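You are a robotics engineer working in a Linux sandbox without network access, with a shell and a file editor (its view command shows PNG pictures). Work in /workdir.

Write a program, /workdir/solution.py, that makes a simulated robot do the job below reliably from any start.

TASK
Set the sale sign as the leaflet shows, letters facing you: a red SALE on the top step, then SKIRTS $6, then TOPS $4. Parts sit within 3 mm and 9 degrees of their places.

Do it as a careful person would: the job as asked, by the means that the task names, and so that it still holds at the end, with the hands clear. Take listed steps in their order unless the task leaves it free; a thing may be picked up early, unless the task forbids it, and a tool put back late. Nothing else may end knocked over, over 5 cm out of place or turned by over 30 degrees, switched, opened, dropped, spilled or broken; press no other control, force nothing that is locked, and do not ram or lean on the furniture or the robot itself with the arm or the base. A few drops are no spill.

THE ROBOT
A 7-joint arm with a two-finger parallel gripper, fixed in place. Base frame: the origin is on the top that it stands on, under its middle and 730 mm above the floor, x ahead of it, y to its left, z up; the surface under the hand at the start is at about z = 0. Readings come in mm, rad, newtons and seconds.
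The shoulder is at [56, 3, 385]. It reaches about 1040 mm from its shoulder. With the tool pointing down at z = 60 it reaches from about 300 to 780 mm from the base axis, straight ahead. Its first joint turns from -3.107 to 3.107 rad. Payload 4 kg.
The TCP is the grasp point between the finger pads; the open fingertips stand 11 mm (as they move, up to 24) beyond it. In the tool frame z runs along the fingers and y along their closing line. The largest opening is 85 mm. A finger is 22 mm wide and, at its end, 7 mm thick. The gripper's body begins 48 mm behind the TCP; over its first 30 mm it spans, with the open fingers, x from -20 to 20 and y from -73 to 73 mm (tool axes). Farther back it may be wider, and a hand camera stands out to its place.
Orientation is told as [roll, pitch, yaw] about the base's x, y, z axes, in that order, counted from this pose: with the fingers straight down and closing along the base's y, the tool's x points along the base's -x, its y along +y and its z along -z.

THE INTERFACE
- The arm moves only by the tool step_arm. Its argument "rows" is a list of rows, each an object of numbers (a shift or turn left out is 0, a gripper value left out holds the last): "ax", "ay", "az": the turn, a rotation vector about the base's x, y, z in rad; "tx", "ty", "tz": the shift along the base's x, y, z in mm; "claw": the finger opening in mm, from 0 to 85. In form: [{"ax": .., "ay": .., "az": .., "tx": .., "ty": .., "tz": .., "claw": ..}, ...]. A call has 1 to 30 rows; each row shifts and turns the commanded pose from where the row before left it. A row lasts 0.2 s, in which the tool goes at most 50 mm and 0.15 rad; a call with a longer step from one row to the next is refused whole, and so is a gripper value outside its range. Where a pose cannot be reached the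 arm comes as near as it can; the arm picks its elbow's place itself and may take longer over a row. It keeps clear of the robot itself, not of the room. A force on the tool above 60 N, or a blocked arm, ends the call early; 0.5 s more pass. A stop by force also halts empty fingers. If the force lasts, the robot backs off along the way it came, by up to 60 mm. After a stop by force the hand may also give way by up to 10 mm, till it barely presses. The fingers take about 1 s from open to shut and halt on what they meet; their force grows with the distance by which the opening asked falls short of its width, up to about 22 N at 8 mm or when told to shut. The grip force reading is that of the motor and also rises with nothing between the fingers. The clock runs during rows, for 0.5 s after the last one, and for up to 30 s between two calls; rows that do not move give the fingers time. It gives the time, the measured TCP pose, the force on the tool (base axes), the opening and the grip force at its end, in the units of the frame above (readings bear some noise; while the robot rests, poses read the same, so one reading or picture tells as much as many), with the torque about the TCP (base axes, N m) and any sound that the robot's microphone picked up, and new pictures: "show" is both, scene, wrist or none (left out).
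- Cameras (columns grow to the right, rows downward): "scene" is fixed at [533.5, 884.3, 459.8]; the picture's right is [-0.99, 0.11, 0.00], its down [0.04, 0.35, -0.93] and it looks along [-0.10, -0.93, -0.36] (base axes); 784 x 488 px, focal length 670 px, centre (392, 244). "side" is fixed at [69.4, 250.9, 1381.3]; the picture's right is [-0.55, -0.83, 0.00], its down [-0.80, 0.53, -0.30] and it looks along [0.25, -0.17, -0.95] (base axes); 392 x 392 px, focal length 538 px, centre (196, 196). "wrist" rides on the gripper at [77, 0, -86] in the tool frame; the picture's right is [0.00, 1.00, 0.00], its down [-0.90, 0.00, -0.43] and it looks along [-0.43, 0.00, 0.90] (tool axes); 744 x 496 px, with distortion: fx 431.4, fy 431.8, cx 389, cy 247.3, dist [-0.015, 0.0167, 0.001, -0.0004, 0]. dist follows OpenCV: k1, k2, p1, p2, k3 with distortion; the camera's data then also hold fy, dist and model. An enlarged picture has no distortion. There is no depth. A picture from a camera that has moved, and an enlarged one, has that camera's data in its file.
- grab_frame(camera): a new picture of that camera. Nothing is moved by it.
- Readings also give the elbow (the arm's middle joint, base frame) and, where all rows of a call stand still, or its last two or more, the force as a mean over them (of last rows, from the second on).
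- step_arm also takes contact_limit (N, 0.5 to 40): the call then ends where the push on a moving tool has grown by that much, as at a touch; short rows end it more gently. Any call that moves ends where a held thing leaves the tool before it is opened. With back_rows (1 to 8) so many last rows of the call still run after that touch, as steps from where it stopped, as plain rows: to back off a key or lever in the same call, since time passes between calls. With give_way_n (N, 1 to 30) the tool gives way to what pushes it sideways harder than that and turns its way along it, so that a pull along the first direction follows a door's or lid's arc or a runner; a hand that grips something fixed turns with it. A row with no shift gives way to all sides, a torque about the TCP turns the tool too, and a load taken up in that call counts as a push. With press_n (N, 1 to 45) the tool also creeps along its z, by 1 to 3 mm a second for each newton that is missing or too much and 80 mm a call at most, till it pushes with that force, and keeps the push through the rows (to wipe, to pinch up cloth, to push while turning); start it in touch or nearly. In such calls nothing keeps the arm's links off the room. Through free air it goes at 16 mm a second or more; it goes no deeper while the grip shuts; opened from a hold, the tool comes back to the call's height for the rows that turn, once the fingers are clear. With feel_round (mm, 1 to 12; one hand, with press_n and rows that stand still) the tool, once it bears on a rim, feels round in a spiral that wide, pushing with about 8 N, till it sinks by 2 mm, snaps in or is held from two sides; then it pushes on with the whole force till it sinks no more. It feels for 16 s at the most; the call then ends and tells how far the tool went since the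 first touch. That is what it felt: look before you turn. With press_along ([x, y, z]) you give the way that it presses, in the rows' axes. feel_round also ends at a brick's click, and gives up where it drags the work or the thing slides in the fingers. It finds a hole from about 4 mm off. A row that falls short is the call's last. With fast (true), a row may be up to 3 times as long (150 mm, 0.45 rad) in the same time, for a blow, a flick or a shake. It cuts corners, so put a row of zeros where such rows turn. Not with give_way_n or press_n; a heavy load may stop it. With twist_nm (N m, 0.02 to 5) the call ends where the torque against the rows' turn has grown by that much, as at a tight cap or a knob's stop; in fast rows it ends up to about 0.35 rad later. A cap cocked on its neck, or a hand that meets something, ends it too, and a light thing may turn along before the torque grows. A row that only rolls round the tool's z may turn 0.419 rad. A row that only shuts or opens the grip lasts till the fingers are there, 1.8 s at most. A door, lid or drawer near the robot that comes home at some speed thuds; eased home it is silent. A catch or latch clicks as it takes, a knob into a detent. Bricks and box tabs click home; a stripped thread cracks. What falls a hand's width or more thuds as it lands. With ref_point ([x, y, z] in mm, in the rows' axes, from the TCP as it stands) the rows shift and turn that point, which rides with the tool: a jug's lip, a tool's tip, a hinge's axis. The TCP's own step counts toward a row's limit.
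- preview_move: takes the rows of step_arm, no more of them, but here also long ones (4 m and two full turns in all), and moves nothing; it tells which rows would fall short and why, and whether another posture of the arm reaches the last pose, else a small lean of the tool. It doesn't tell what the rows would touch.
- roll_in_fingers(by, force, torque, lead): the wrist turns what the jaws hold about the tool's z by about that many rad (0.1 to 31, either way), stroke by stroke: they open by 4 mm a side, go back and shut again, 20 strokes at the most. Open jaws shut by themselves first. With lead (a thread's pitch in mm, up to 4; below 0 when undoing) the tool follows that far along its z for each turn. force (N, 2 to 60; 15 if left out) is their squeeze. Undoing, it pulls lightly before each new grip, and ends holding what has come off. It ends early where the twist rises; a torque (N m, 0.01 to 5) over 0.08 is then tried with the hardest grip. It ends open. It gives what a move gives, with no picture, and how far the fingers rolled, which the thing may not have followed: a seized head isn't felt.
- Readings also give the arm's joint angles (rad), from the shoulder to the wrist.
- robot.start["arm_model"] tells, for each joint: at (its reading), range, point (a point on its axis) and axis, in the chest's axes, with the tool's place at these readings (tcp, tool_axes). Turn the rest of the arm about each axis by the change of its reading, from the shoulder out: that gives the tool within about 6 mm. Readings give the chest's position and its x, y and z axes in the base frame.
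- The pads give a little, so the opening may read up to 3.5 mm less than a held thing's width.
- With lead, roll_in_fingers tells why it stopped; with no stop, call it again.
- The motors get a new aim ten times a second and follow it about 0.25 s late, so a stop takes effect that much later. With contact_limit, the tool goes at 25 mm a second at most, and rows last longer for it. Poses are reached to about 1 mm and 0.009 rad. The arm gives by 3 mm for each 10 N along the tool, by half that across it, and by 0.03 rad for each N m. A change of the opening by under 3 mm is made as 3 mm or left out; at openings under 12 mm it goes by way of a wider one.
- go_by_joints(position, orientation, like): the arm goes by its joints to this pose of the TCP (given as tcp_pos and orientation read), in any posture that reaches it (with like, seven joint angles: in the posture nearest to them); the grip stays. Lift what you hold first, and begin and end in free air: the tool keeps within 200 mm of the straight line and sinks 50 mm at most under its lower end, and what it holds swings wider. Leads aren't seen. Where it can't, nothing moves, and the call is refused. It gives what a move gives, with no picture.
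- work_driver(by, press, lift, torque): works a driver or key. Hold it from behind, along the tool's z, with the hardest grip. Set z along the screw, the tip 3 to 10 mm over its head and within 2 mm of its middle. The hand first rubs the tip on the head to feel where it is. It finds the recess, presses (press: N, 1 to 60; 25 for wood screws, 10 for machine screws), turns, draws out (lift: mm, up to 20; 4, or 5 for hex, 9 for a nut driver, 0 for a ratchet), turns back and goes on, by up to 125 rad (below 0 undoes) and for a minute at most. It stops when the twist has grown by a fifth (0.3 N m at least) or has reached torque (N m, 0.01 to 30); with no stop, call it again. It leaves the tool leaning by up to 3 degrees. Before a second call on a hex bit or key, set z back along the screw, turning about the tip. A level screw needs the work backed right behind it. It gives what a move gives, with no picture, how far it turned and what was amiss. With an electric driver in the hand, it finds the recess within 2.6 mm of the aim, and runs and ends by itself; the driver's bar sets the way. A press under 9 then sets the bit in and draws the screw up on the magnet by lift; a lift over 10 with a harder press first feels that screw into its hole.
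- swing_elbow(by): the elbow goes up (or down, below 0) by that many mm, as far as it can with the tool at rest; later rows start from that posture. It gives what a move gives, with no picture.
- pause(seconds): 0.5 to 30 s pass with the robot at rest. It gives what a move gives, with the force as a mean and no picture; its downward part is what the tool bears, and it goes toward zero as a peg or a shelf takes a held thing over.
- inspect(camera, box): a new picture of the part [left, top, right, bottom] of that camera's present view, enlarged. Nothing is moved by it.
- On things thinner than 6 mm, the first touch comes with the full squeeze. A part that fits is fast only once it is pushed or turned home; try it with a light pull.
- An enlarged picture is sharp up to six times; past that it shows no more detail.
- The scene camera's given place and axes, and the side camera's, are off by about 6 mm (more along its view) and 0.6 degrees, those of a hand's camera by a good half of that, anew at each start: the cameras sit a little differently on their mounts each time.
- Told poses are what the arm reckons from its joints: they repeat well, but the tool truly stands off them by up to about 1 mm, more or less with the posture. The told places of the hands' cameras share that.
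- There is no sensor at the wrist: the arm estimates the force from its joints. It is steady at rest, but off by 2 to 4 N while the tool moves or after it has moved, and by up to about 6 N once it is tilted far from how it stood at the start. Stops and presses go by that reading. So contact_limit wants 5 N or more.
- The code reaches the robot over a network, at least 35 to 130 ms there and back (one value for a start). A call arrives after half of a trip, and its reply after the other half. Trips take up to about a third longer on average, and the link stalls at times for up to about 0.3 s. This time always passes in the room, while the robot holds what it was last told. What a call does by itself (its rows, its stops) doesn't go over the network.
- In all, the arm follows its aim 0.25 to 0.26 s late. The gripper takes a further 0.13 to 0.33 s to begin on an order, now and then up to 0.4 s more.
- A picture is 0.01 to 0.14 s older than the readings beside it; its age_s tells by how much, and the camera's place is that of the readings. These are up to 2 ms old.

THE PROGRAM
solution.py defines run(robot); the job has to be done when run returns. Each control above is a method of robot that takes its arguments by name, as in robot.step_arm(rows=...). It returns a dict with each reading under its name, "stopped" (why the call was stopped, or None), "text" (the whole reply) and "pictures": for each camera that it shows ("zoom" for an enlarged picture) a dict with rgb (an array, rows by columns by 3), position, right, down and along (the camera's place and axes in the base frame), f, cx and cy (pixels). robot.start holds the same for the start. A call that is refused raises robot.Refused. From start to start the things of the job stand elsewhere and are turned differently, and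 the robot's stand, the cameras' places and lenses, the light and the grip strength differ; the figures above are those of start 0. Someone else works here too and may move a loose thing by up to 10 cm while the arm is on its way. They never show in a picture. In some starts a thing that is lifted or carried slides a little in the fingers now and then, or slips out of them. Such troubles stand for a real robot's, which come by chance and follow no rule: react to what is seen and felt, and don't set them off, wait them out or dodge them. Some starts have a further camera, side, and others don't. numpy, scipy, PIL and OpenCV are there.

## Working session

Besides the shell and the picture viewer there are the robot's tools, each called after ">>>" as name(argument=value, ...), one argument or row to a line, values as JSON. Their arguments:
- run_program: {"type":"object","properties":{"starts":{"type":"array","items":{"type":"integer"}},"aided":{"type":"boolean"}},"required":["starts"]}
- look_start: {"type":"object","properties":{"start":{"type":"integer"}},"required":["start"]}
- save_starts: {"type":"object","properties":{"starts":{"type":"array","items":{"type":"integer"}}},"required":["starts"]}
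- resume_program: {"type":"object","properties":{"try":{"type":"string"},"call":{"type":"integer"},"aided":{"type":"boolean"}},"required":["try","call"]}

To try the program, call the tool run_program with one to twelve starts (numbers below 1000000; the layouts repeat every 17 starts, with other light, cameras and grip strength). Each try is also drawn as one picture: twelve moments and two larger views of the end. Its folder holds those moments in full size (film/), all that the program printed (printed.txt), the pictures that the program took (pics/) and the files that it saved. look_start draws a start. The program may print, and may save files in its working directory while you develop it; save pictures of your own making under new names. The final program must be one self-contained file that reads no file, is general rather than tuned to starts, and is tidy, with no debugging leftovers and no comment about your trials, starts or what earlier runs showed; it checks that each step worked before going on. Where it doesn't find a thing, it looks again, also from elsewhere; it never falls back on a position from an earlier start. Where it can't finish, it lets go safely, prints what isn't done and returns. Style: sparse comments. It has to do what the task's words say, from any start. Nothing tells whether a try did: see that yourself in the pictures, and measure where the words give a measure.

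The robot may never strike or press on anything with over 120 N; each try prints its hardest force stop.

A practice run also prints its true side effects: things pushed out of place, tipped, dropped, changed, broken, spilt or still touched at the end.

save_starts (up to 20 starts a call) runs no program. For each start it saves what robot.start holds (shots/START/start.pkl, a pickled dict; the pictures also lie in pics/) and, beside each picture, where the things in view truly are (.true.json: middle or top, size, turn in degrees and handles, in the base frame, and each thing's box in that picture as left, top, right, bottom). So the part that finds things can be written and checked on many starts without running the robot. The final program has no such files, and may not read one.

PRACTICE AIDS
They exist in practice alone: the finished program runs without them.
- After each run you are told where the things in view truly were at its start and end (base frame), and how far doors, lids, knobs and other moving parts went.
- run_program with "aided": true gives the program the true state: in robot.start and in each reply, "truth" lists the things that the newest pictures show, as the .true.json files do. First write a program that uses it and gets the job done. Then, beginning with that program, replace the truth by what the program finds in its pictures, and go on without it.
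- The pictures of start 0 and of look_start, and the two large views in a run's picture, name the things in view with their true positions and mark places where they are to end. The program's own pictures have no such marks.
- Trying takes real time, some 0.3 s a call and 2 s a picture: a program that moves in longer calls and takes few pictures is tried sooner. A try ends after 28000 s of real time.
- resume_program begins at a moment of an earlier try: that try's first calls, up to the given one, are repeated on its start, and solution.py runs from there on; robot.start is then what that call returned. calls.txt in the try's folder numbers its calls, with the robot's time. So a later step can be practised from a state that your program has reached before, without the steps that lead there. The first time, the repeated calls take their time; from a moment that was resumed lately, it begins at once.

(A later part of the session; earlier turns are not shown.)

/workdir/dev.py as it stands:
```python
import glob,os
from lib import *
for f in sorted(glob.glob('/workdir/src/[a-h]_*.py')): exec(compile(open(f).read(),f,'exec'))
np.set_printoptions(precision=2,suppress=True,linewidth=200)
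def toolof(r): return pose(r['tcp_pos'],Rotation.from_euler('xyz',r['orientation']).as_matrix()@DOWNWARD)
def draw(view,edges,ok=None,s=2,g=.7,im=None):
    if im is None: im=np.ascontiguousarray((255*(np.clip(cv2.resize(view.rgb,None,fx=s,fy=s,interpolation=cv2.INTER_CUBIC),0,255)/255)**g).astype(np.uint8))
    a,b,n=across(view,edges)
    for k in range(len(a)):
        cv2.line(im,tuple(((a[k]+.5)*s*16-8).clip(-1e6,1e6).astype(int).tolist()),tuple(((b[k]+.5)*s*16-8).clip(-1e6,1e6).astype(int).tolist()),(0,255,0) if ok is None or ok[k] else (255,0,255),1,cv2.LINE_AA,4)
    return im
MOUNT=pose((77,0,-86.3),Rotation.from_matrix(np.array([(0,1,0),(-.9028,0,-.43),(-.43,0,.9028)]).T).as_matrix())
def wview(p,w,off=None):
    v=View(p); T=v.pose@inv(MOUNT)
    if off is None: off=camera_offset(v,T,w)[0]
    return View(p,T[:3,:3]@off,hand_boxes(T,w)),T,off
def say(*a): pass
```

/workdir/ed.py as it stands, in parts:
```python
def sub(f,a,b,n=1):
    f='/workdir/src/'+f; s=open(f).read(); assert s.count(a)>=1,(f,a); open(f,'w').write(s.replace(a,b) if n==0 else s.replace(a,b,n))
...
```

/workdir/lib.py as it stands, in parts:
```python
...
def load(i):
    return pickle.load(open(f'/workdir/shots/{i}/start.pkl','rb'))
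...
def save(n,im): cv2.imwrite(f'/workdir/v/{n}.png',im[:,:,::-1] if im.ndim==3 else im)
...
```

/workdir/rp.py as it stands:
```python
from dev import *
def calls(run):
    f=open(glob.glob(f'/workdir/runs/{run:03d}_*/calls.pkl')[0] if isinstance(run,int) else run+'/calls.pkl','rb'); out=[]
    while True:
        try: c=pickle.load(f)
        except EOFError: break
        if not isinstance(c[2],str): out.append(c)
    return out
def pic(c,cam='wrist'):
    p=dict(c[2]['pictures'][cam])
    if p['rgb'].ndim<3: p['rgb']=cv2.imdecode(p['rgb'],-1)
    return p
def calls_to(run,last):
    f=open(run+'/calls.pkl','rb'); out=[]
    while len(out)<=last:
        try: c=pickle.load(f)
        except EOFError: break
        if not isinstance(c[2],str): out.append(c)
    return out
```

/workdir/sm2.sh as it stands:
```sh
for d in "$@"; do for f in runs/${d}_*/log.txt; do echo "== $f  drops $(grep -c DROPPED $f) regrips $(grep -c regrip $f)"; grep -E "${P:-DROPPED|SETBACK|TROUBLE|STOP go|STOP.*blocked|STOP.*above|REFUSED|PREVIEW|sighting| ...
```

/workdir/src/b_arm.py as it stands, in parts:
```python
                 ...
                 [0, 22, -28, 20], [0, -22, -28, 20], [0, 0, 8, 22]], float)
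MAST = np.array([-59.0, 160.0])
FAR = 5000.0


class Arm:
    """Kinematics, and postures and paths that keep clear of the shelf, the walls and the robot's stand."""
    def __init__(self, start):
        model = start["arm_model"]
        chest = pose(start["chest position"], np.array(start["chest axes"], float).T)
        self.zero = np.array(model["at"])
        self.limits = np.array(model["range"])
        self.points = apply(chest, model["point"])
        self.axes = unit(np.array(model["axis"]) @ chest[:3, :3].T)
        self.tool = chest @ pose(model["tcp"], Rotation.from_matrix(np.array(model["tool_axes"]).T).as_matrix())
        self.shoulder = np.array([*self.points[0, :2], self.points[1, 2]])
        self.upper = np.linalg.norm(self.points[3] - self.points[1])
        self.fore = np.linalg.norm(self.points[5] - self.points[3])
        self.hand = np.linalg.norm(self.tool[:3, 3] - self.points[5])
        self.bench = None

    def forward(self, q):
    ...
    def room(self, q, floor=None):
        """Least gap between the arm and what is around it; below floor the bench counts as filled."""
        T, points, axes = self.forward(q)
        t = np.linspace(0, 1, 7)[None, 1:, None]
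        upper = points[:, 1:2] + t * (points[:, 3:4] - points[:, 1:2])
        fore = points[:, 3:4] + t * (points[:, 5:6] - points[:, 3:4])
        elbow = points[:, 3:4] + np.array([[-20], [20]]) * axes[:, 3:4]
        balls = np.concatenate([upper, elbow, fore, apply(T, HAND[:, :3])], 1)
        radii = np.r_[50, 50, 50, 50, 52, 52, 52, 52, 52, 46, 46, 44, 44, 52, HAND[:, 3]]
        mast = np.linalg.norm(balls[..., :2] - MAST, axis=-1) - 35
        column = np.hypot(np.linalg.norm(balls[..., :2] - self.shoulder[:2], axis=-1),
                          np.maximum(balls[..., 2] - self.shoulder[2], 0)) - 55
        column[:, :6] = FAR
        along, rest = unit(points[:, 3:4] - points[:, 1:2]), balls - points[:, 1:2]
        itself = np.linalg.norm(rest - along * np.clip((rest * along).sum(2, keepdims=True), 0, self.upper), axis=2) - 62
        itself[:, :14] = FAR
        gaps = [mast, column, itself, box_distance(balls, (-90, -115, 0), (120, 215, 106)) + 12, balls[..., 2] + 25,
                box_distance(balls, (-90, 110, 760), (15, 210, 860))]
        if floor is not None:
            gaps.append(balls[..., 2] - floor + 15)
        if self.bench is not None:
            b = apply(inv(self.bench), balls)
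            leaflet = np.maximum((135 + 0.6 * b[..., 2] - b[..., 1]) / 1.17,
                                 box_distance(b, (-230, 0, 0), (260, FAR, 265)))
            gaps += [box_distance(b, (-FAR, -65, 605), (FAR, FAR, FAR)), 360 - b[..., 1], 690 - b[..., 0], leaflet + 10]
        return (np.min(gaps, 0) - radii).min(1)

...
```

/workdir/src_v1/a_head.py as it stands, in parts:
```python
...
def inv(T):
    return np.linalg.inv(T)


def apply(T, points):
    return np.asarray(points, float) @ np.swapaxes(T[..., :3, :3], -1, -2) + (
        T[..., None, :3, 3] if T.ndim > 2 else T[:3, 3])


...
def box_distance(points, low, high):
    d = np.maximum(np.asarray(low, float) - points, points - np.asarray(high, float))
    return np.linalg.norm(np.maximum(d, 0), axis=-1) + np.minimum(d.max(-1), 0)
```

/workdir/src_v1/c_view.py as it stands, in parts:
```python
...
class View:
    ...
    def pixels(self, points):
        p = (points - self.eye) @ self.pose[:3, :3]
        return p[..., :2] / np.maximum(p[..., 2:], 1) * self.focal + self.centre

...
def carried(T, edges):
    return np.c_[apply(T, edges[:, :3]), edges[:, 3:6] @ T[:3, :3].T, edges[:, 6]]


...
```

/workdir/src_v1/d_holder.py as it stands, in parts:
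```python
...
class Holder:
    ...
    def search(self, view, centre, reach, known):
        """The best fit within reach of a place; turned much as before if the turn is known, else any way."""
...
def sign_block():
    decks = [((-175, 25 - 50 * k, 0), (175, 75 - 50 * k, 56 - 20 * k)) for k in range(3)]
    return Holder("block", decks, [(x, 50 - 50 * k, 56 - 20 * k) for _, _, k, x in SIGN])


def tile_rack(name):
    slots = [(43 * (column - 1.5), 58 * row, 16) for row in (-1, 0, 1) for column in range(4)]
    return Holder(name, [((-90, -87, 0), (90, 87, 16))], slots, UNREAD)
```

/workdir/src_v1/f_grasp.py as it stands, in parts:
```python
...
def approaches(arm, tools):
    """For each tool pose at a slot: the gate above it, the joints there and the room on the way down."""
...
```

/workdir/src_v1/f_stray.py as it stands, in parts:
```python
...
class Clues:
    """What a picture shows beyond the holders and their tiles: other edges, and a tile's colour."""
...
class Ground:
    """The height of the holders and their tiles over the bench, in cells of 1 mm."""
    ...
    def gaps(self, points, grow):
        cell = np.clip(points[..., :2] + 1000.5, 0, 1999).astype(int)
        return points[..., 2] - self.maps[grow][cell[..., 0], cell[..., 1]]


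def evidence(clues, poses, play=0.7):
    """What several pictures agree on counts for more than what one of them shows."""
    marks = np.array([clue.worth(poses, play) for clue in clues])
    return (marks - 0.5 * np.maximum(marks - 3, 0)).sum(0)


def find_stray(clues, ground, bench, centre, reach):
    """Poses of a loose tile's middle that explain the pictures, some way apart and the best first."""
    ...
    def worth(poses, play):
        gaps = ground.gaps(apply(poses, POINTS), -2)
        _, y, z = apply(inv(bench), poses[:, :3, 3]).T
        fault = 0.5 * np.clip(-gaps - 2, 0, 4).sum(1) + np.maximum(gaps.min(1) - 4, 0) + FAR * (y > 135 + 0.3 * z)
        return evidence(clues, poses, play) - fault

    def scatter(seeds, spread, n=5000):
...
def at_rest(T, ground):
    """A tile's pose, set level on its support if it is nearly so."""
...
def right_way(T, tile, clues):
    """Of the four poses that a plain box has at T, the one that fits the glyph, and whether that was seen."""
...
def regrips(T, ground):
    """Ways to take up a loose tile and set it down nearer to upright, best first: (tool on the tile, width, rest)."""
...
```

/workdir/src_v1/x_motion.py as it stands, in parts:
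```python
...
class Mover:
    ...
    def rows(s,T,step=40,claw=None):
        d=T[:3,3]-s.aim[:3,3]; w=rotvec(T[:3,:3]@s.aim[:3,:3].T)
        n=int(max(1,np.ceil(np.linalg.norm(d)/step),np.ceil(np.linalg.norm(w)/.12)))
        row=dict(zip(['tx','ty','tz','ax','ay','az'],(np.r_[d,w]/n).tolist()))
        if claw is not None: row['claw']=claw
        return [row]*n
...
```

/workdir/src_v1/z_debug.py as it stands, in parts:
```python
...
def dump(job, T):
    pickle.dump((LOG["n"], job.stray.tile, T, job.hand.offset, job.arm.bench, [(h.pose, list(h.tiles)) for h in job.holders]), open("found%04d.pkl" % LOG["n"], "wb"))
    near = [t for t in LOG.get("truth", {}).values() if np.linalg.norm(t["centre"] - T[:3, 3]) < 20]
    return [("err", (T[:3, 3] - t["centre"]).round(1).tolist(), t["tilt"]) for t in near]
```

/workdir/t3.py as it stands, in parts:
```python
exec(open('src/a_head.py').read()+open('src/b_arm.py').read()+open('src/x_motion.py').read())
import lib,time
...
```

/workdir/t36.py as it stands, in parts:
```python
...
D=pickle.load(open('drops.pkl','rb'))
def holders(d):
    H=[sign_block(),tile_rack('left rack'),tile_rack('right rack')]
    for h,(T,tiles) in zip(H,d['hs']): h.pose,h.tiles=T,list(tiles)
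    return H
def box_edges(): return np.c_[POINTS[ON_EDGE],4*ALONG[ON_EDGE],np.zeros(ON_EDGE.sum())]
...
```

View /workdir/v/a.png

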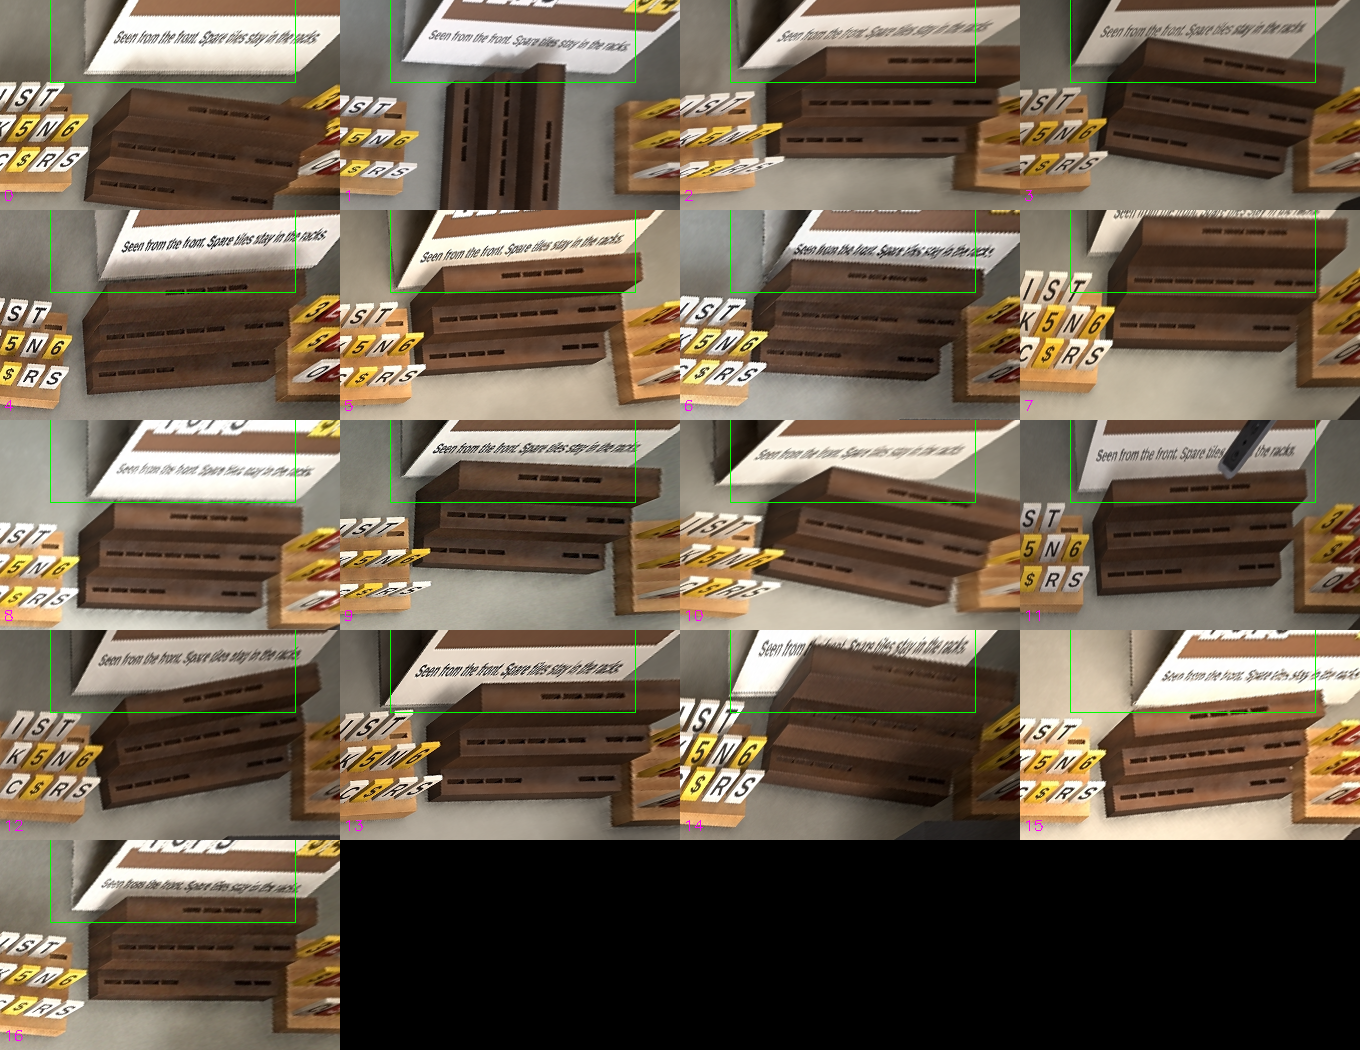

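```bash
cd /workdir; cat t43.py; sed -n 1,25p t36.py; grep -nE "DROPPED|sighting|closer|TROUBLE|FOUND" runs/018_start43/log.txt | head -22 | cut -c1-150;  grep -nE "DROPPED|sighting|closer|TROUBLE|FOUND" runs/018_start55/log.txt | sed 's/  */ /g' | cut -c1-150 | tail -32
```

```text
from rp import *
from multiprocessing import Pool
from t36 import holders,D
def one(i):
    d=D[i]; H=holders(d)
    clues=[Clues(wview(p,24,d['off'])[0],H,d['load'][0]) for p in d['pics']]
    P=find_stray(clues,Ground(H),d['bench'],d['tool'][:3,3]*(1,1,0),140); e=evidence(clues,P)
    hit=[k for k,T in enumerate(P) if d['truth'] and np.linalg.norm(T[:3,3]-d['truth']['centre'])<6]
    return '%d:%s%s'%(i,e[:3].round().astype(int),hit if d['truth'] else '?')
if __name__=='__main__':
    with Pool(2) as p: print('  '.join(p.map(one,range(44),1)))
from rp import *
import time,sys
from multiprocessing import Pool
D=pickle.load(open('drops.pkl','rb'))
def holders(d):
    H=[sign_block(),tile_rack('left rack'),tile_rack('right rack')]
    for h,(T,tiles) in zip(H,d['hs']): h.pose,h.tiles=T,list(tiles)
    return H
def box_edges(): return np.c_[POINTS[ON_EDGE],4*ALONG[ON_EDGE],np.zeros(ON_EDGE.sum())]
def one(i):
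    d=D[i]; H=holders(d); t0=time.time()
    views=[wview(p,24,d['off'])[0] for p in d['pics']]
    clues=[Clues(v,H,d['load'][0]) for v in views]; t1=time.time()
    c=d['tool'][:3,3]*(1,1,0)
    def allowed(p):
        b=apply(inv(d['bench']),p); return (b[:,1]<175+0.3*b[:,2])
    P,W=find_stray(clues,Ground(H,c,140),c,140,allowed); t2=time.time()
    T=P[0]; other=[w.sum() for Q,w in zip(P,W) if np.linalg.norm(Q[:3,3]-T[:3,3])>20]
    tr=d['truth']
    print(i,d['load'],'%.1f %.1f'%(t1-t0,t2-t1),W[0],'%.1f'%W[0].sum(),'next %.1f'%max(other+[0]),'z %.0f'%T[2,3],np.abs(T[2,:3]),'err',(T[:3,3]-tr['centre']).round(0) if tr else None,flush=True)
    row=[]
    for v in views:
        im=draw(v,carried(T,box_edges()),s=1); uv=v.pixels(T[:3,3])
        row.append(cv2.warpAffine(im,np.array([[1,0,65-uv[0]],[0,1,65-uv[1]]]),(130,130)))
    im=np.hstack(row); cv2.putText(im,'%d %s%s %.0f'%(i,d['load'][0][0],d['load'][1],W[0].sum()),(2,14),0,.5,(0,255,255),1)
54:49 97s DROPPED ('red', 'A') 1 0.38 [420.3  15.9 166.9]
58:61 124s   sighting [420.3  15.9   0. ] [368.74 -130.93 48.32 | 103.7 105.5 40.7] [3.1]
59:66 138s   sighting [420.3  15.9   0. ] [358.74 -125.41 64.01 | -72.8 53.0 54.3] [ 2.2   0.88 -0.49]
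62:74 160s   sighting [335.3  163.12   0.  ] [462.79 31.61 76.20 | -59.0 112.1 27.9] [-0.52 -2.74 -2.89]
63:82 178s   sighting [250.3  15.9   0. ] [382.55 -123.57 41.03 | 7.2 18.5 102.5] [3.06 2.99]
65:92 205s   sighting [ 335.3  -131.32    0.  ] [364.26 -131.81 24.10 | 88.5 19.3 -9.9] [-0.49 -1.78]
68:99 228s   sighting [318.32 329.75   0.  ] [443.60 191.13 90.48 | -29.8 -104.5 -115.7] [-0.72]
70:105 246s   sighting [153.32 209.87   0.  ] [295.11 359.88 23.97 | -44.5 32.3 161.0] [1.35 0.32 0.2 ]
71:116 306s   sighting [90.3 15.9  0. ] [52.79 -117.72 27.07 | -13.8 65.7 61.6] [-1.01]
73:125 331s   sighting [ 153.32 -178.07    0.  ] [309.26 -183.15 51.93 | -72.1 -44.3 -24.2] [-0.12 -1.34 -1.73]
78:137 362s   sighting [ 318.32 -297.95    0.  ] [193.34 -365.86 22.61 | -81.2 24.5 64.5] [5.53 4.18]
79:147 388s   closer [205.67 -375.77 18.54 | -94.8 47.3 37.4] [-7.08] 4
80:147 388s TROUBLE the tile is lost
129:192 462s DROPPED ('white', 'S') 4 0.22 [350.2 314.5 165.1]
135:205 491s   sighting [350.2 314.5   0. ] [463.45 226.02 74.50 | -60.4 58.1 86.1] [4.09 3.18 2.82]
136:214 513s   sighting [350.2 314.5   0. ] [346.20 467.31 39.23 | -85.4 115.1 74.0] [ 3.5   0.97 -0.19]
137:220 531s   sighting [435.2  167.28   0.  ] [471.57 244.39 80.62 | 27.1 -47.7 113.1] [3.39 2.55 1.65]
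138:229 553s   sighting [265.2  167.28   0.  ] [288.85 136.02 4.43 | 11.4 120.3 120.4] [19.66  4.74]
143:243 589s   closer [289.19 136.02 4.21 | 9.5 120.3 119.8] [23.58] 4
144:243 589s FOUND ('white', 'S') [289.19 136.02   4.  ] [-0.  1.  0.] False [('err', [0.2, 0.0, 0.0], 90)]
161:267 690s   closer [76.57 486.18 4.62 | 64.2 77.2 78.0] [18.62] 3
162:267 690s FOUND ('white', 'S') [ 76.57 486.18   4.  ] [-0.  1.  0.] False [('err', [0.6, -0.8, 0.0], 90)]
110:145 310s FOUND ('red', 'L') [437.84 237.95 22. ] [-0. -0. 1.] True [('err', [-0.2, -0.0, 0.0], 0)]
132:176 369s DROPPED ('red', 'E') 3 0.30 [ 335.8 -246. 165.1]
137:189 397s sighting [ 335.8 -246. 0. ] [377.45 -297.74 10.70 | 69.2 66.5 85.0] [4.74 2.77 1.89]
138:197 417s closer [376.86 -298.16 9.80 | 74.5 72.2 72.5] [8.41] 4
139:205 451s sighting [ 335.8 -246. 0. ] [462.51 -139.36 78.39 | 13.2 61.4 62.4] [3.64 2.9 ]
140:215 478s sighting [420.8 -98.78 0. ] [293.95 -237.19 34.61 | 61.1 37.1 112.0] [2.16 1.97 1.62]
141:223 498s sighting [250.8 -98.78 0. ] [382.56 -258.82 56.07 | 17.9 120.6 129.8] [1.28 0.85]
142:231 519s sighting [ 165.8 -246. 0. ] [311.04 -316.13 15.96 | -65.5 -100.6 -112.3] [2.49]
143:236 535s sighting [ 250.8 -393.22 0. ] [373.09 -300.40 8.37 | 72.4 74.9 73.1] [5.74 3.09 2.68]
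144:244 550s closer [374.61 -299.55 7.90 | 68.0 75.3 71.9] [4.14] 4
146:253 579s sighting [437.78 67.85 0. ] [571.53 -98.55 16.35 | -61.3 3.2 37.7] [2.09]
147:261 602s sighting [602.78 -52.03 0. ] [446.65 -91.36 102.09 | -43.4 -26.2 49.0] [2.57 1.88]
149:269 625s sighting [233.82 67.85 0. ] [86.81 203.97 17.75 | 55.6 -37.1 13.6] [1.37 0.66]
150:278 655s sighting [ 68.82 -52.03 0. ] [-71.65 -217.75 21.74 | -63.9 82.4 -12.3] [3.25 1.53]
152:287 678s sighting [ 5.8 -246. 0. ] [-151.59 -374.48 18.19 | 102.7 -2.8 45.2] [3.73 2.81]
153:287 678s TROUBLE the tile is lost
192:333 756s DROPPED ('white', 'I') 6 0.00 [714.1 150.4 164.8]
195:342 777s sighting [714.1 150.4 0. ] [714.84 151.33 26.88 | -0.0 1.1 39.2] [8.19 2.98]
196:353 804s closer [714.10 150.45 27.58 | -0.6 1.5 39.3] [14.38] 4
197:353 804s FOUND ('white', 'I') [714.1 150.45 27. ] [0. 0. 1.] True [('err', [0.1, 0.4, 0.0], 0)]
307:467 1003s DROPPED ('white', 'T') 12 0.13 [ 221.5 -229. 166.4]
311:479 1030s sighting [ 221.5 -229. 0. ] [189.40 -262.05 36.88 | 0.6 -2.1 43.5] [11.56 4.96]
312:491 1064s closer [190.34 -261.37 38.69 | 0.0 1.8 46.4] [17.57] 4
313:491 1064s FOUND ('white', 'T') [ 190.34 -261.37 38. ] [ 0. -0. 1.] True [('err', [0.3, -0.4, 0.0], 0)]
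333:523 1130s DROPPED ('white', 'O') 13 0.88 [466.1 12.1 165.4]
338:533 1150s sighting [466.1 12.1 0. ] [388.70 47.14 3.73 | 85.5 35.4 34.8] [20.65]
339:541 1168s closer [387.68 47.65 3.76 | 83.1 35.3 36.8] [26.22] 4
340:541 1168s FOUND ('white', 'O') [387.68 47.65 4. ] [-0. -1. 0.] True [('err', [0.7, -0.4, 0.0], 90)]
345:565 1231s closer [408.42 322.35 3.43 | 83.1 36.4 39.1] [27.44] 4
346:565 1231s FOUND ('white', 'O') [408.42 322.35 4. ] [-0. -1. 0.] True [('err', [-0.6, 0.4, 0.0], 90)]
352:591 1296s closer [410.00 320.93 22.00 | -0.6 -0.2 33.9] [21.3] 4
353:591 1296s FOUND ('white', 'O') [410. 320.93 22. ] [0. 0. 1.] True [('err', [0.0, 0.9, 0.0], 0)]
```

```bash
cd /workdir; python - <<'E'
from ed import *
sub('f_stray.py','''        fault = 0.5 * np.clip(-gaps - 2, 0, 4).sum(1) + np.maximum(gaps.min(1) - 4, 0) + FAR * (y > 135 + 0.3 * z)
        return evidence(clues, poses, play) - fault
''','''        fault = 0.5 * np.clip(-gaps - 2, 0, 4).sum(1) + np.maximum(gaps.min(1) - 4, 0)
        return evidence(clues, poses, play) - fault - np.maximum(y - LEAFLET - 0.3 * z, 0) ** 2 / 500
''')
sub('b_arm.py','MAST = np.array([-59.0, 160.0])\n','MAST = np.array([-59.0, 160.0])\nLEAFLET = 135.0\n')
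sub('b_arm.py','        self.bench = None\n','        self.bench, self.leaflet = None, LEAFLET\n')
sub('b_arm.py','np.maximum((135 + 0.6','np.maximum((self.leaflet + 0.6')
E
cat > t48.py <<'E'
from rp import *
from multiprocessing import Pool
from t36 import box_edges
def state(run,n,fix):
    f=pickle.load(open(sorted(glob.glob(run+'/found*.pkl'))[0],'rb'))
    H=[sign_block(),tile_rack('l'),tile_rack('r')]
    for h,(T,tiles) in zip(H,f[5]): h.pose,h.tiles=T,list(tiles)
    fix(H); return H,f[3],f[4]
def views(C,last,k):
    return [n for n in range(last+1) if C[n][0]=='grab_frame'][-k:]
def one(a):
    run,last,k,c,r,col=a
    def fix(H):
        if '43' in run: H[0].tiles=[('red','S')]+[None]*17; H[1].tiles[3]=H[1].tiles[9]=('white','S'); H[2].tiles[6]=H[2].tiles[9]=H[2].tiles[7]=('red','L')
        else: H[0].tiles=[('red','S')]*3+[None]*15; H[2].tiles[9]=None
    H,off,B=state(run,last,fix); C=calls_to(run,last)
    cl=[Clues(wview(pic(C[n]),24,off)[0],H,col) for n in views(C,last,k)]
    P=find_stray(cl,Ground(H),B,np.array(c,float),r)
    return a[:2],col,evidence(cl,P)[:3],P[:3,:3,3].round().tolist(),apply(inv(B),P[0,:3,3]).round(),P[0,2,:3]
A='runs/018_start43';Bb='runs/018_start55'
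J=[(A,61,3,(420,16,0),140),(A,66,3,(420,16,0),140),(A,74,3,(335,163,0),140),(A,92,3,(335,-131,0),140),(Bb,189,3,(336,-246,0),140),(Bb,197,4,(377,-297,0),35),(Bb,205,3,(336,-246,0),140),(Bb,215,3,(420,-98,0),140),(Bb,261,3,(602,-52,0),140)]
with Pool(2) as p:
    for r in p.imap(one,[j+('red',) for j in J]+[j+('white',) for j in J]): print(*r,flush=True)
E
OMP_NUM_THREADS=1 timeout 560 python t48.py
```

```text
('runs/018_start43', 61) red [17.11] [[478.0, -65.0, 5.0]] [216. 165.   5.] [ 0.    1.   -0.01]
('runs/018_start43', 66) red [16.76] [[479.0, -65.0, 4.0]] [216. 166.   4.] [-0.04  1.   -0.04]
('runs/018_start43', 74) red [1.68] [[483.0, 28.0, 65.0]] [123. 168.  65.] [-0.86 -0.41 -0.32]
('runs/018_start43', 92) red [-0.65 -3.14 -3.17] [[365.0, -128.0, 26.0], [329.0, -154.0, 59.0], [329.0, -167.0, 36.0]] [282.  54.  26.] [-0.27  0.96  0.03]
('runs/018_start55', 189) red [16.45  2.27] [[380.0, -300.0, 5.0], [470.0, -98.0, 88.0]] [186. 142.   5.] [-0.03  1.   -0.02]
('runs/018_start55', 197) red [29.78] [[380.0, -300.0, 4.0]] [186. 141.   4.] [-0.    1.    0.01]
('runs/018_start55', 205) red [16.94  3.64] [[381.0, -300.0, 4.0], [460.0, -137.0, 76.0]] [186. 142.   4.] [ 0.06  1.   -0.02]
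('runs/018_start55', 215) red [2.79 2.14] [[573.0, 22.0, 70.0], [293.0, -236.0, 35.0]] [-178.   52.   70.] [-0.38  0.7   0.6 ]
('runs/018_start55', 261) red [3.17] [[446.0, -97.0, 98.0]] [-4. 46. 98.] [ 0.63  0.78 -0.05]
('runs/018_start43', 61) white [6.69 5.59 2.29] [[456.0, 37.0, 81.0], [460.0, 82.0, 68.0], [465.0, 118.0, 71.0]] [115. 140.  81.] [-0.74 -0.39  0.55]
('runs/018_start43', 66) white [10.27 10.18] [[470.0, 90.0, 62.0], [444.0, 38.0, 73.0]] [ 61. 153.  62.] [0.33 0.89 0.32]
('runs/018_start43', 74) white [2.54 2.31] [[393.0, 29.0, 60.0], [435.0, 51.0, 83.0]] [124.  77.  60.] [-0.71 -0.5   0.5 ]
('runs/018_start43', 92) white [6.32 4.89 2.07] [[386.0, -283.0, 19.0], [363.0, -272.0, 24.0], [335.0, -178.0, 40.0]] [436.  79.  19.] [-0.88  0.47 -0.03]
('runs/018_start55', 189) white [3.3  6.26 5.22] [[381.0, -300.0, 4.0], [464.0, -273.0, 11.0], [433.0, -307.0, 11.0]] [185. 142.   4.] [-0.1   0.99 -0.  ]
('runs/018_start55', 197) white [11.53  9.01] [[380.0, -300.0, 3.0], [388.0, -348.0, 18.0]] [186. 142.   3.] [ 0.04  1.   -0.  ]
('runs/018_start55', 205) white [6.49 6.69 5.97] [[488.0, -237.0, 16.0], [460.0, -274.0, 10.0], [379.0, -356.0, 21.0]] [ 66. 174.  16.] [-0.3   0.94  0.18]
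('runs/018_start55', 215) white [5.48 4.62] [[492.0, -232.0, 20.0], [515.0, -208.0, 22.0]] [ 59. 173.  20.] [0.01 0.24 0.97]
('runs/018_start55', 261) white [9.55 4.53 6.22] [[613.0, -104.0, 18.0], [558.0, -48.0, 17.0], [561.0, -164.0, 12.0]] [-117.  169.   18.] [-0.88  0.47  0.11]
```

```bash
cd /workdir; python - <<'E'
import glob,re
out=[]
for f in sorted(glob.glob('runs/01[78]_*/log.txt')):
    L=open(f).read().splitlines()
    for i,l in enumerate(L):
        if 'closer' in l:
            m=re.search(r'\] \[ *(-?[\d.]+) *\] (\d)',l)
            if m: out.append((float(m[1]),int(m[2]),'FOUND' in L[i+1],'err' in L[i+1], f[5:16], l.split()[0]))
out.sort()
print([(o[0],o[1],'F'*o[2]+'e'*o[3]) for o in out if o[0]<17]); print(len(out))
E
P='DROPPED|SETBACK|TROUBLE|closer|FOUND|regrip|as from|touched|insert' N=300 W=130 sh sm2.sh 018 | awk '/start61/,0' | grep -v "insert" | tail -32
```

```text
[(-7.08, 4, ''), (4.14, 4, ''), (8.41, 4, ''), (10.84, 4, 'Fe'), (11.19, 3, 'Fe'), (12.91, 4, 'Fe'), (13.75, 4, 'Fe'), (14.21, 4, 'Fe'), (14.38, 4, 'Fe'), (14.49, 4, 'Fe'), (14.5, 4, 'Fe'), (14.97, 3, 'Fe'), (15.02, 3, 'Fe'), (15.19, 3, 'Fe'), (15.67, 3, 'Fe'), (15.74, 4, 'Fe'), (16.4, 3, 'Fe'), (16.63, 3, 'Fe'), (16.64, 4, 'Fe'), (16.9, 3, 'Fe'), (16.94, 3, 'Fe')]
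44
== runs/018_start61/log.txt  drops 3 regrips 2
17 44s SETBACK the place is out of reach [166.50 -155.20 165.40 | -56.9 138.5 16.2]
20 54s SETBACK the place is out of reach [166.40 -155.00 165.20 | -150.0 -62.2 -43.0]
22 56s SETBACK the place is out of reach [166.10 -155.60 164.90 | -147.4 -61.3 -47.5]
53 104s DROPPED ('red', 'A') 1 0.13 [ 295.8 -160.8 165.1]
77 160s closer [257.42 -178.63 41.11 | -2.3 -1.4 45.4] [16.64] 4
77 160s FOUND ('red', 'A') [ 257.42 -178.63 38. ] [-0. 0. 1.] True [('err', [2.4, 1.4, 0.0], 0)]
77 160s regrip 8.00 [-0. -0. -1.] to [0. 0. 1.] [341.27 378.17 22. ] 24
102 225s closer [341.47 378.90 23.44 | 4.1 -2.2 167.4] [17.36] 4
102 225s FOUND ('red', 'A') [341.47 378.9 22. ] [-0. 0. 1.] True [('err', [-2.5, 0.9, 0.0], 0)]
102 225s as from a slot [0 1]
204 386s DROPPED ('white', 'I') 6 0.70 [504.3 29.1 165.7]
223 437s closer [490.36 25.30 42.45 | 76.5 -50.5 -59.8] [12.91] 4
223 437s FOUND ('white', 'I') [490.36 25.3 42.45] [ 0.07 -1. 0.07] True [('err', [-0.6, 0.3, 2.4], 90)]
223 437s TROUBLE the tile lies where the fingers cannot get it
268 504s SETBACK the tile does not go in [466.30 9.60 88.40 | 51.2 -172.2 -0.3]
305 547s SETBACK the tile does not go in [466.20 9.30 88.20 | 51.3 -172.3 0.6]
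309 551s DROPPED ('white', 'R') 7 0.46 [447.9 -14.4 164.6]
329 603s closer [468.81 29.03 48.91 | 41.4 95.2 96.8] [13.75] 4
329 603s FOUND ('white', 'R') [468.81 29.03 48.91] [ 0.06 -1. 0.04] True [('err', [-2.2, -1.0, 0.9], 90)]
329 603s regrip 32.00 [-0.67 0.06 -0.74] to [0. 0. 1.] [341.27 378.17 22. ] 15
355 678s closer [344.29 377.93 23.11 | 0.8 -1.9 34.1] [17.02] 4
355 678s FOUND ('white', 'R') [344.29 377.93 22. ] [-0. -0. 1.] True [('err', [1.3, 1.9, 0.0], 0)]
355 678s as from a slot [0 1]
401 746s SETBACK the tile does not go in [466.80 9.40 89.20 | 51.4 -172.5 0.6]
438 789s SETBACK the tile does not go in [466.90 10.30 89.00 | 51.7 -172.3 0.2]
475 832s SETBACK the tile does not go in [466.20 9.50 89.20 | 51.3 -172.2 -0.4]
512 874s SETBACK the tile does not go in [466.40 9.80 89.00 | 51.7 -172.4 -0.0]
549 917s SETBACK the tile does not go in [466.90 10.00 89.10 | 51.7 -172.3 0.1]
586 960s SETBACK the tile does not go in [466.30 10.30 88.80 | 51.7 -172.3 -0.1]
```

```bash
cd /workdir; cat > t49.py <<'E'
from rp import *
from multiprocessing import Pool
from t36 import holders,D
def one(i):
    d=D[i]; H=holders(d); G=Ground(H)
    clues=[Clues(wview(p,24,d['off'])[0],H,d['load'][0]) for p in d['pics']]
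    if d['truth']: P=find_stray(clues,G,d['bench'],np.array(d['truth']['centre'],float),20)
    else: P=find_stray(clues,G,d['bench'],d['tool'][:3,3]*(1,1,0),140)
    T=at_rest(P[0],G); T,known=right_way(T,d['load'],clues)[:2]
    return T,known,evidence(clues,P[:1])[0]
if __name__=='__main__':
    with Pool(2) as p: pickle.dump(p.map(one,range(44),1),open('found.pkl','wb'))
E
OMP_NUM_THREADS=1 timeout 570 python t49.py
cat > t50.py <<'E'
from rp import *
from t36 import holders,D
F=pickle.load(open('found.pkl','rb'))
for i,(T,known,e) in enumerate(F):
    d=D[i]; H=holders(d); G=Ground(H)
    arm=Arm(pickle.load(open(d['run']+'/calls.pkl','rb'))[2]); arm.bench=d['bench']
    ways=regrips(T,G); ok=[w for w,r in zip(ways,approaches(arm,np.array([T@w[1] for w in ways]))[2]) if r>3] if ways else []
    on=[h.name for h in H if box_distance(apply(inv(h.pose),T[:3,3]*(1,1,0)),h.low,h.high)<10]
    if len(ok)<3 or e<7: print(i,d['load'],'e %.0f'%e,apply(inv(d['bench']),T[:3,3]).round(),T[2,:3].round(1),on,'ways',len(ways),len(ok),bool(d['truth']))
E
python t50.py
```

```text
4 ('white', 'S') e 7 [205. 175.  10.] [-0.2  1.   0.1] [] ways 27 0 False
33 ('white', 'P') e 20 [138. 122.   4.] [-0. -1.  0.] [] ways 12 1 True
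```

```bash
cd /workdir; python - <<'E'
import cv2,glob,numpy as np
im=cv2.imread('runs/019_start101/film.png')[:600]; cv2.imwrite('v/a.png',im)
for s in (101,102,104,106):
    L=[l.split() for l in open(f'runs/019_start{s}/calls.txt')]
    t=np.array([float(l[1]) for l in L]); d=np.diff(t)
    print(s,[(k+2,int(t[k+1]),round(d[k]),L[k+1][3]) for k in np.flatnonzero(d>12)])
E
```

```text
101 [(np.int64(294), 508, 16, 'go_by_joints'), (np.int64(314), 584, 34, 'go_by_joints'), (np.int64(324), 644, 35, 'go_by_joints'), (np.int64(332), 696, 34, 'go_by_joints')]
102 []
104 [(np.int64(297), 496, 18, 'go_by_joints'), (np.int64(306), 549, 33, 'go_by_joints'), (np.int64(316), 609, 33, 'go_by_joints'), (np.int64(323), 650, 32, 'go_by_joints'), (np.int64(327), 687, 34, 'go_by_joints'), (np.int64(341), 752, 34, 'go_by_joints'), (np.int64(343), 785, 33, 'go_by_joints'), (np.int64(347), 821, 33, 'go_by_joints'), (np.int64(361), 887, 34, 'go_by_joints'), (np.int64(363), 920, 33, 'go_by_joints'), (np.int64(373), 969, 32, 'go_by_joints'), (np.int64(380), 1014, 33, 'go_by_joints'), (np.int64(384), 1050, 34, 'go_by_joints'), (np.int64(409), 1151, 35, 'go_by_joints'), (np.int64(419), 1210, 34, 'go_by_joints'), (np.int64(428), 1265, 34, 'go_by_joints')]
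106 []
```

View /workdir/v/a.png

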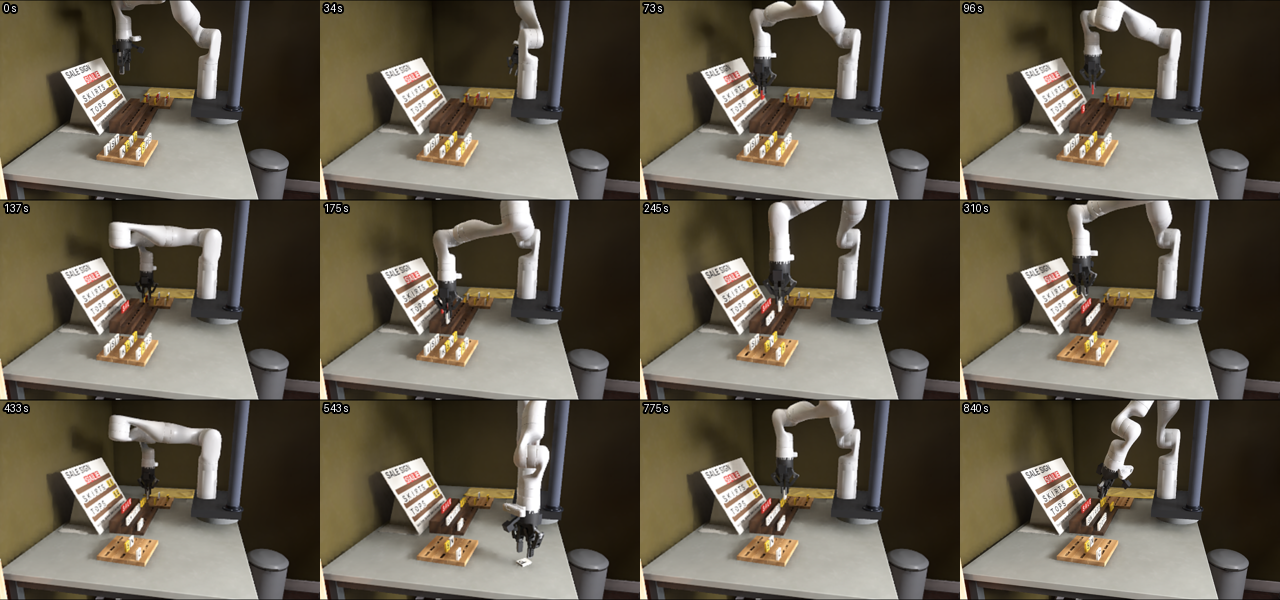

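```bash
cd /workdir; cat > t51.py <<'E'
from rp import *
from t36 import box_edges
run='runs/018_start61'
f=pickle.load(open(run+'/found0223.pkl','rb')); n,tile,T,off,B,hs=f
H=[sign_block(),tile_rack('l'),tile_rack('r')]
for h,(P,tiles) in zip(H,hs): h.pose,h.tiles=P,list(tiles)
G=Ground(H); L=inv(H[0].pose)@T; print(L.round(2)); ways=regrips(T,G); print(len(ways))
arm=Arm(pickle.load(open(run+'/calls.pkl','rb'))[2]); arm.bench=B
if ways: print(approaches(arm,np.array([T@w[1] for w in ways]))[2], [(w[2],(T@w[1])[2,:3].round(1)) for w in ways][:5])
C=calls_to(run,223); rows=[]
for n in [n for n in range(224) if C[n][0]=='grab_frame'][-4:]:
    v=wview(pic(C[n]),24,off)[0]; im=draw(v,carried(T,box_edges()),s=2); uv=v.pixels(T[:3,3])*2
    rows.append(cv2.warpAffine(im,np.array([[1,0,160-uv[0]],[0,1,160-uv[1]]]),(320,320)))
save('a',np.hstack(rows))
E
python t51.py
```

```text
[[ -0.25   0.04   0.97 -66.45]
 [ -0.96  -0.09  -0.25  -2.28]
 [  0.07  -1.     0.07  42.45]
 [  0.     0.     0.     1.  ]]
0
```

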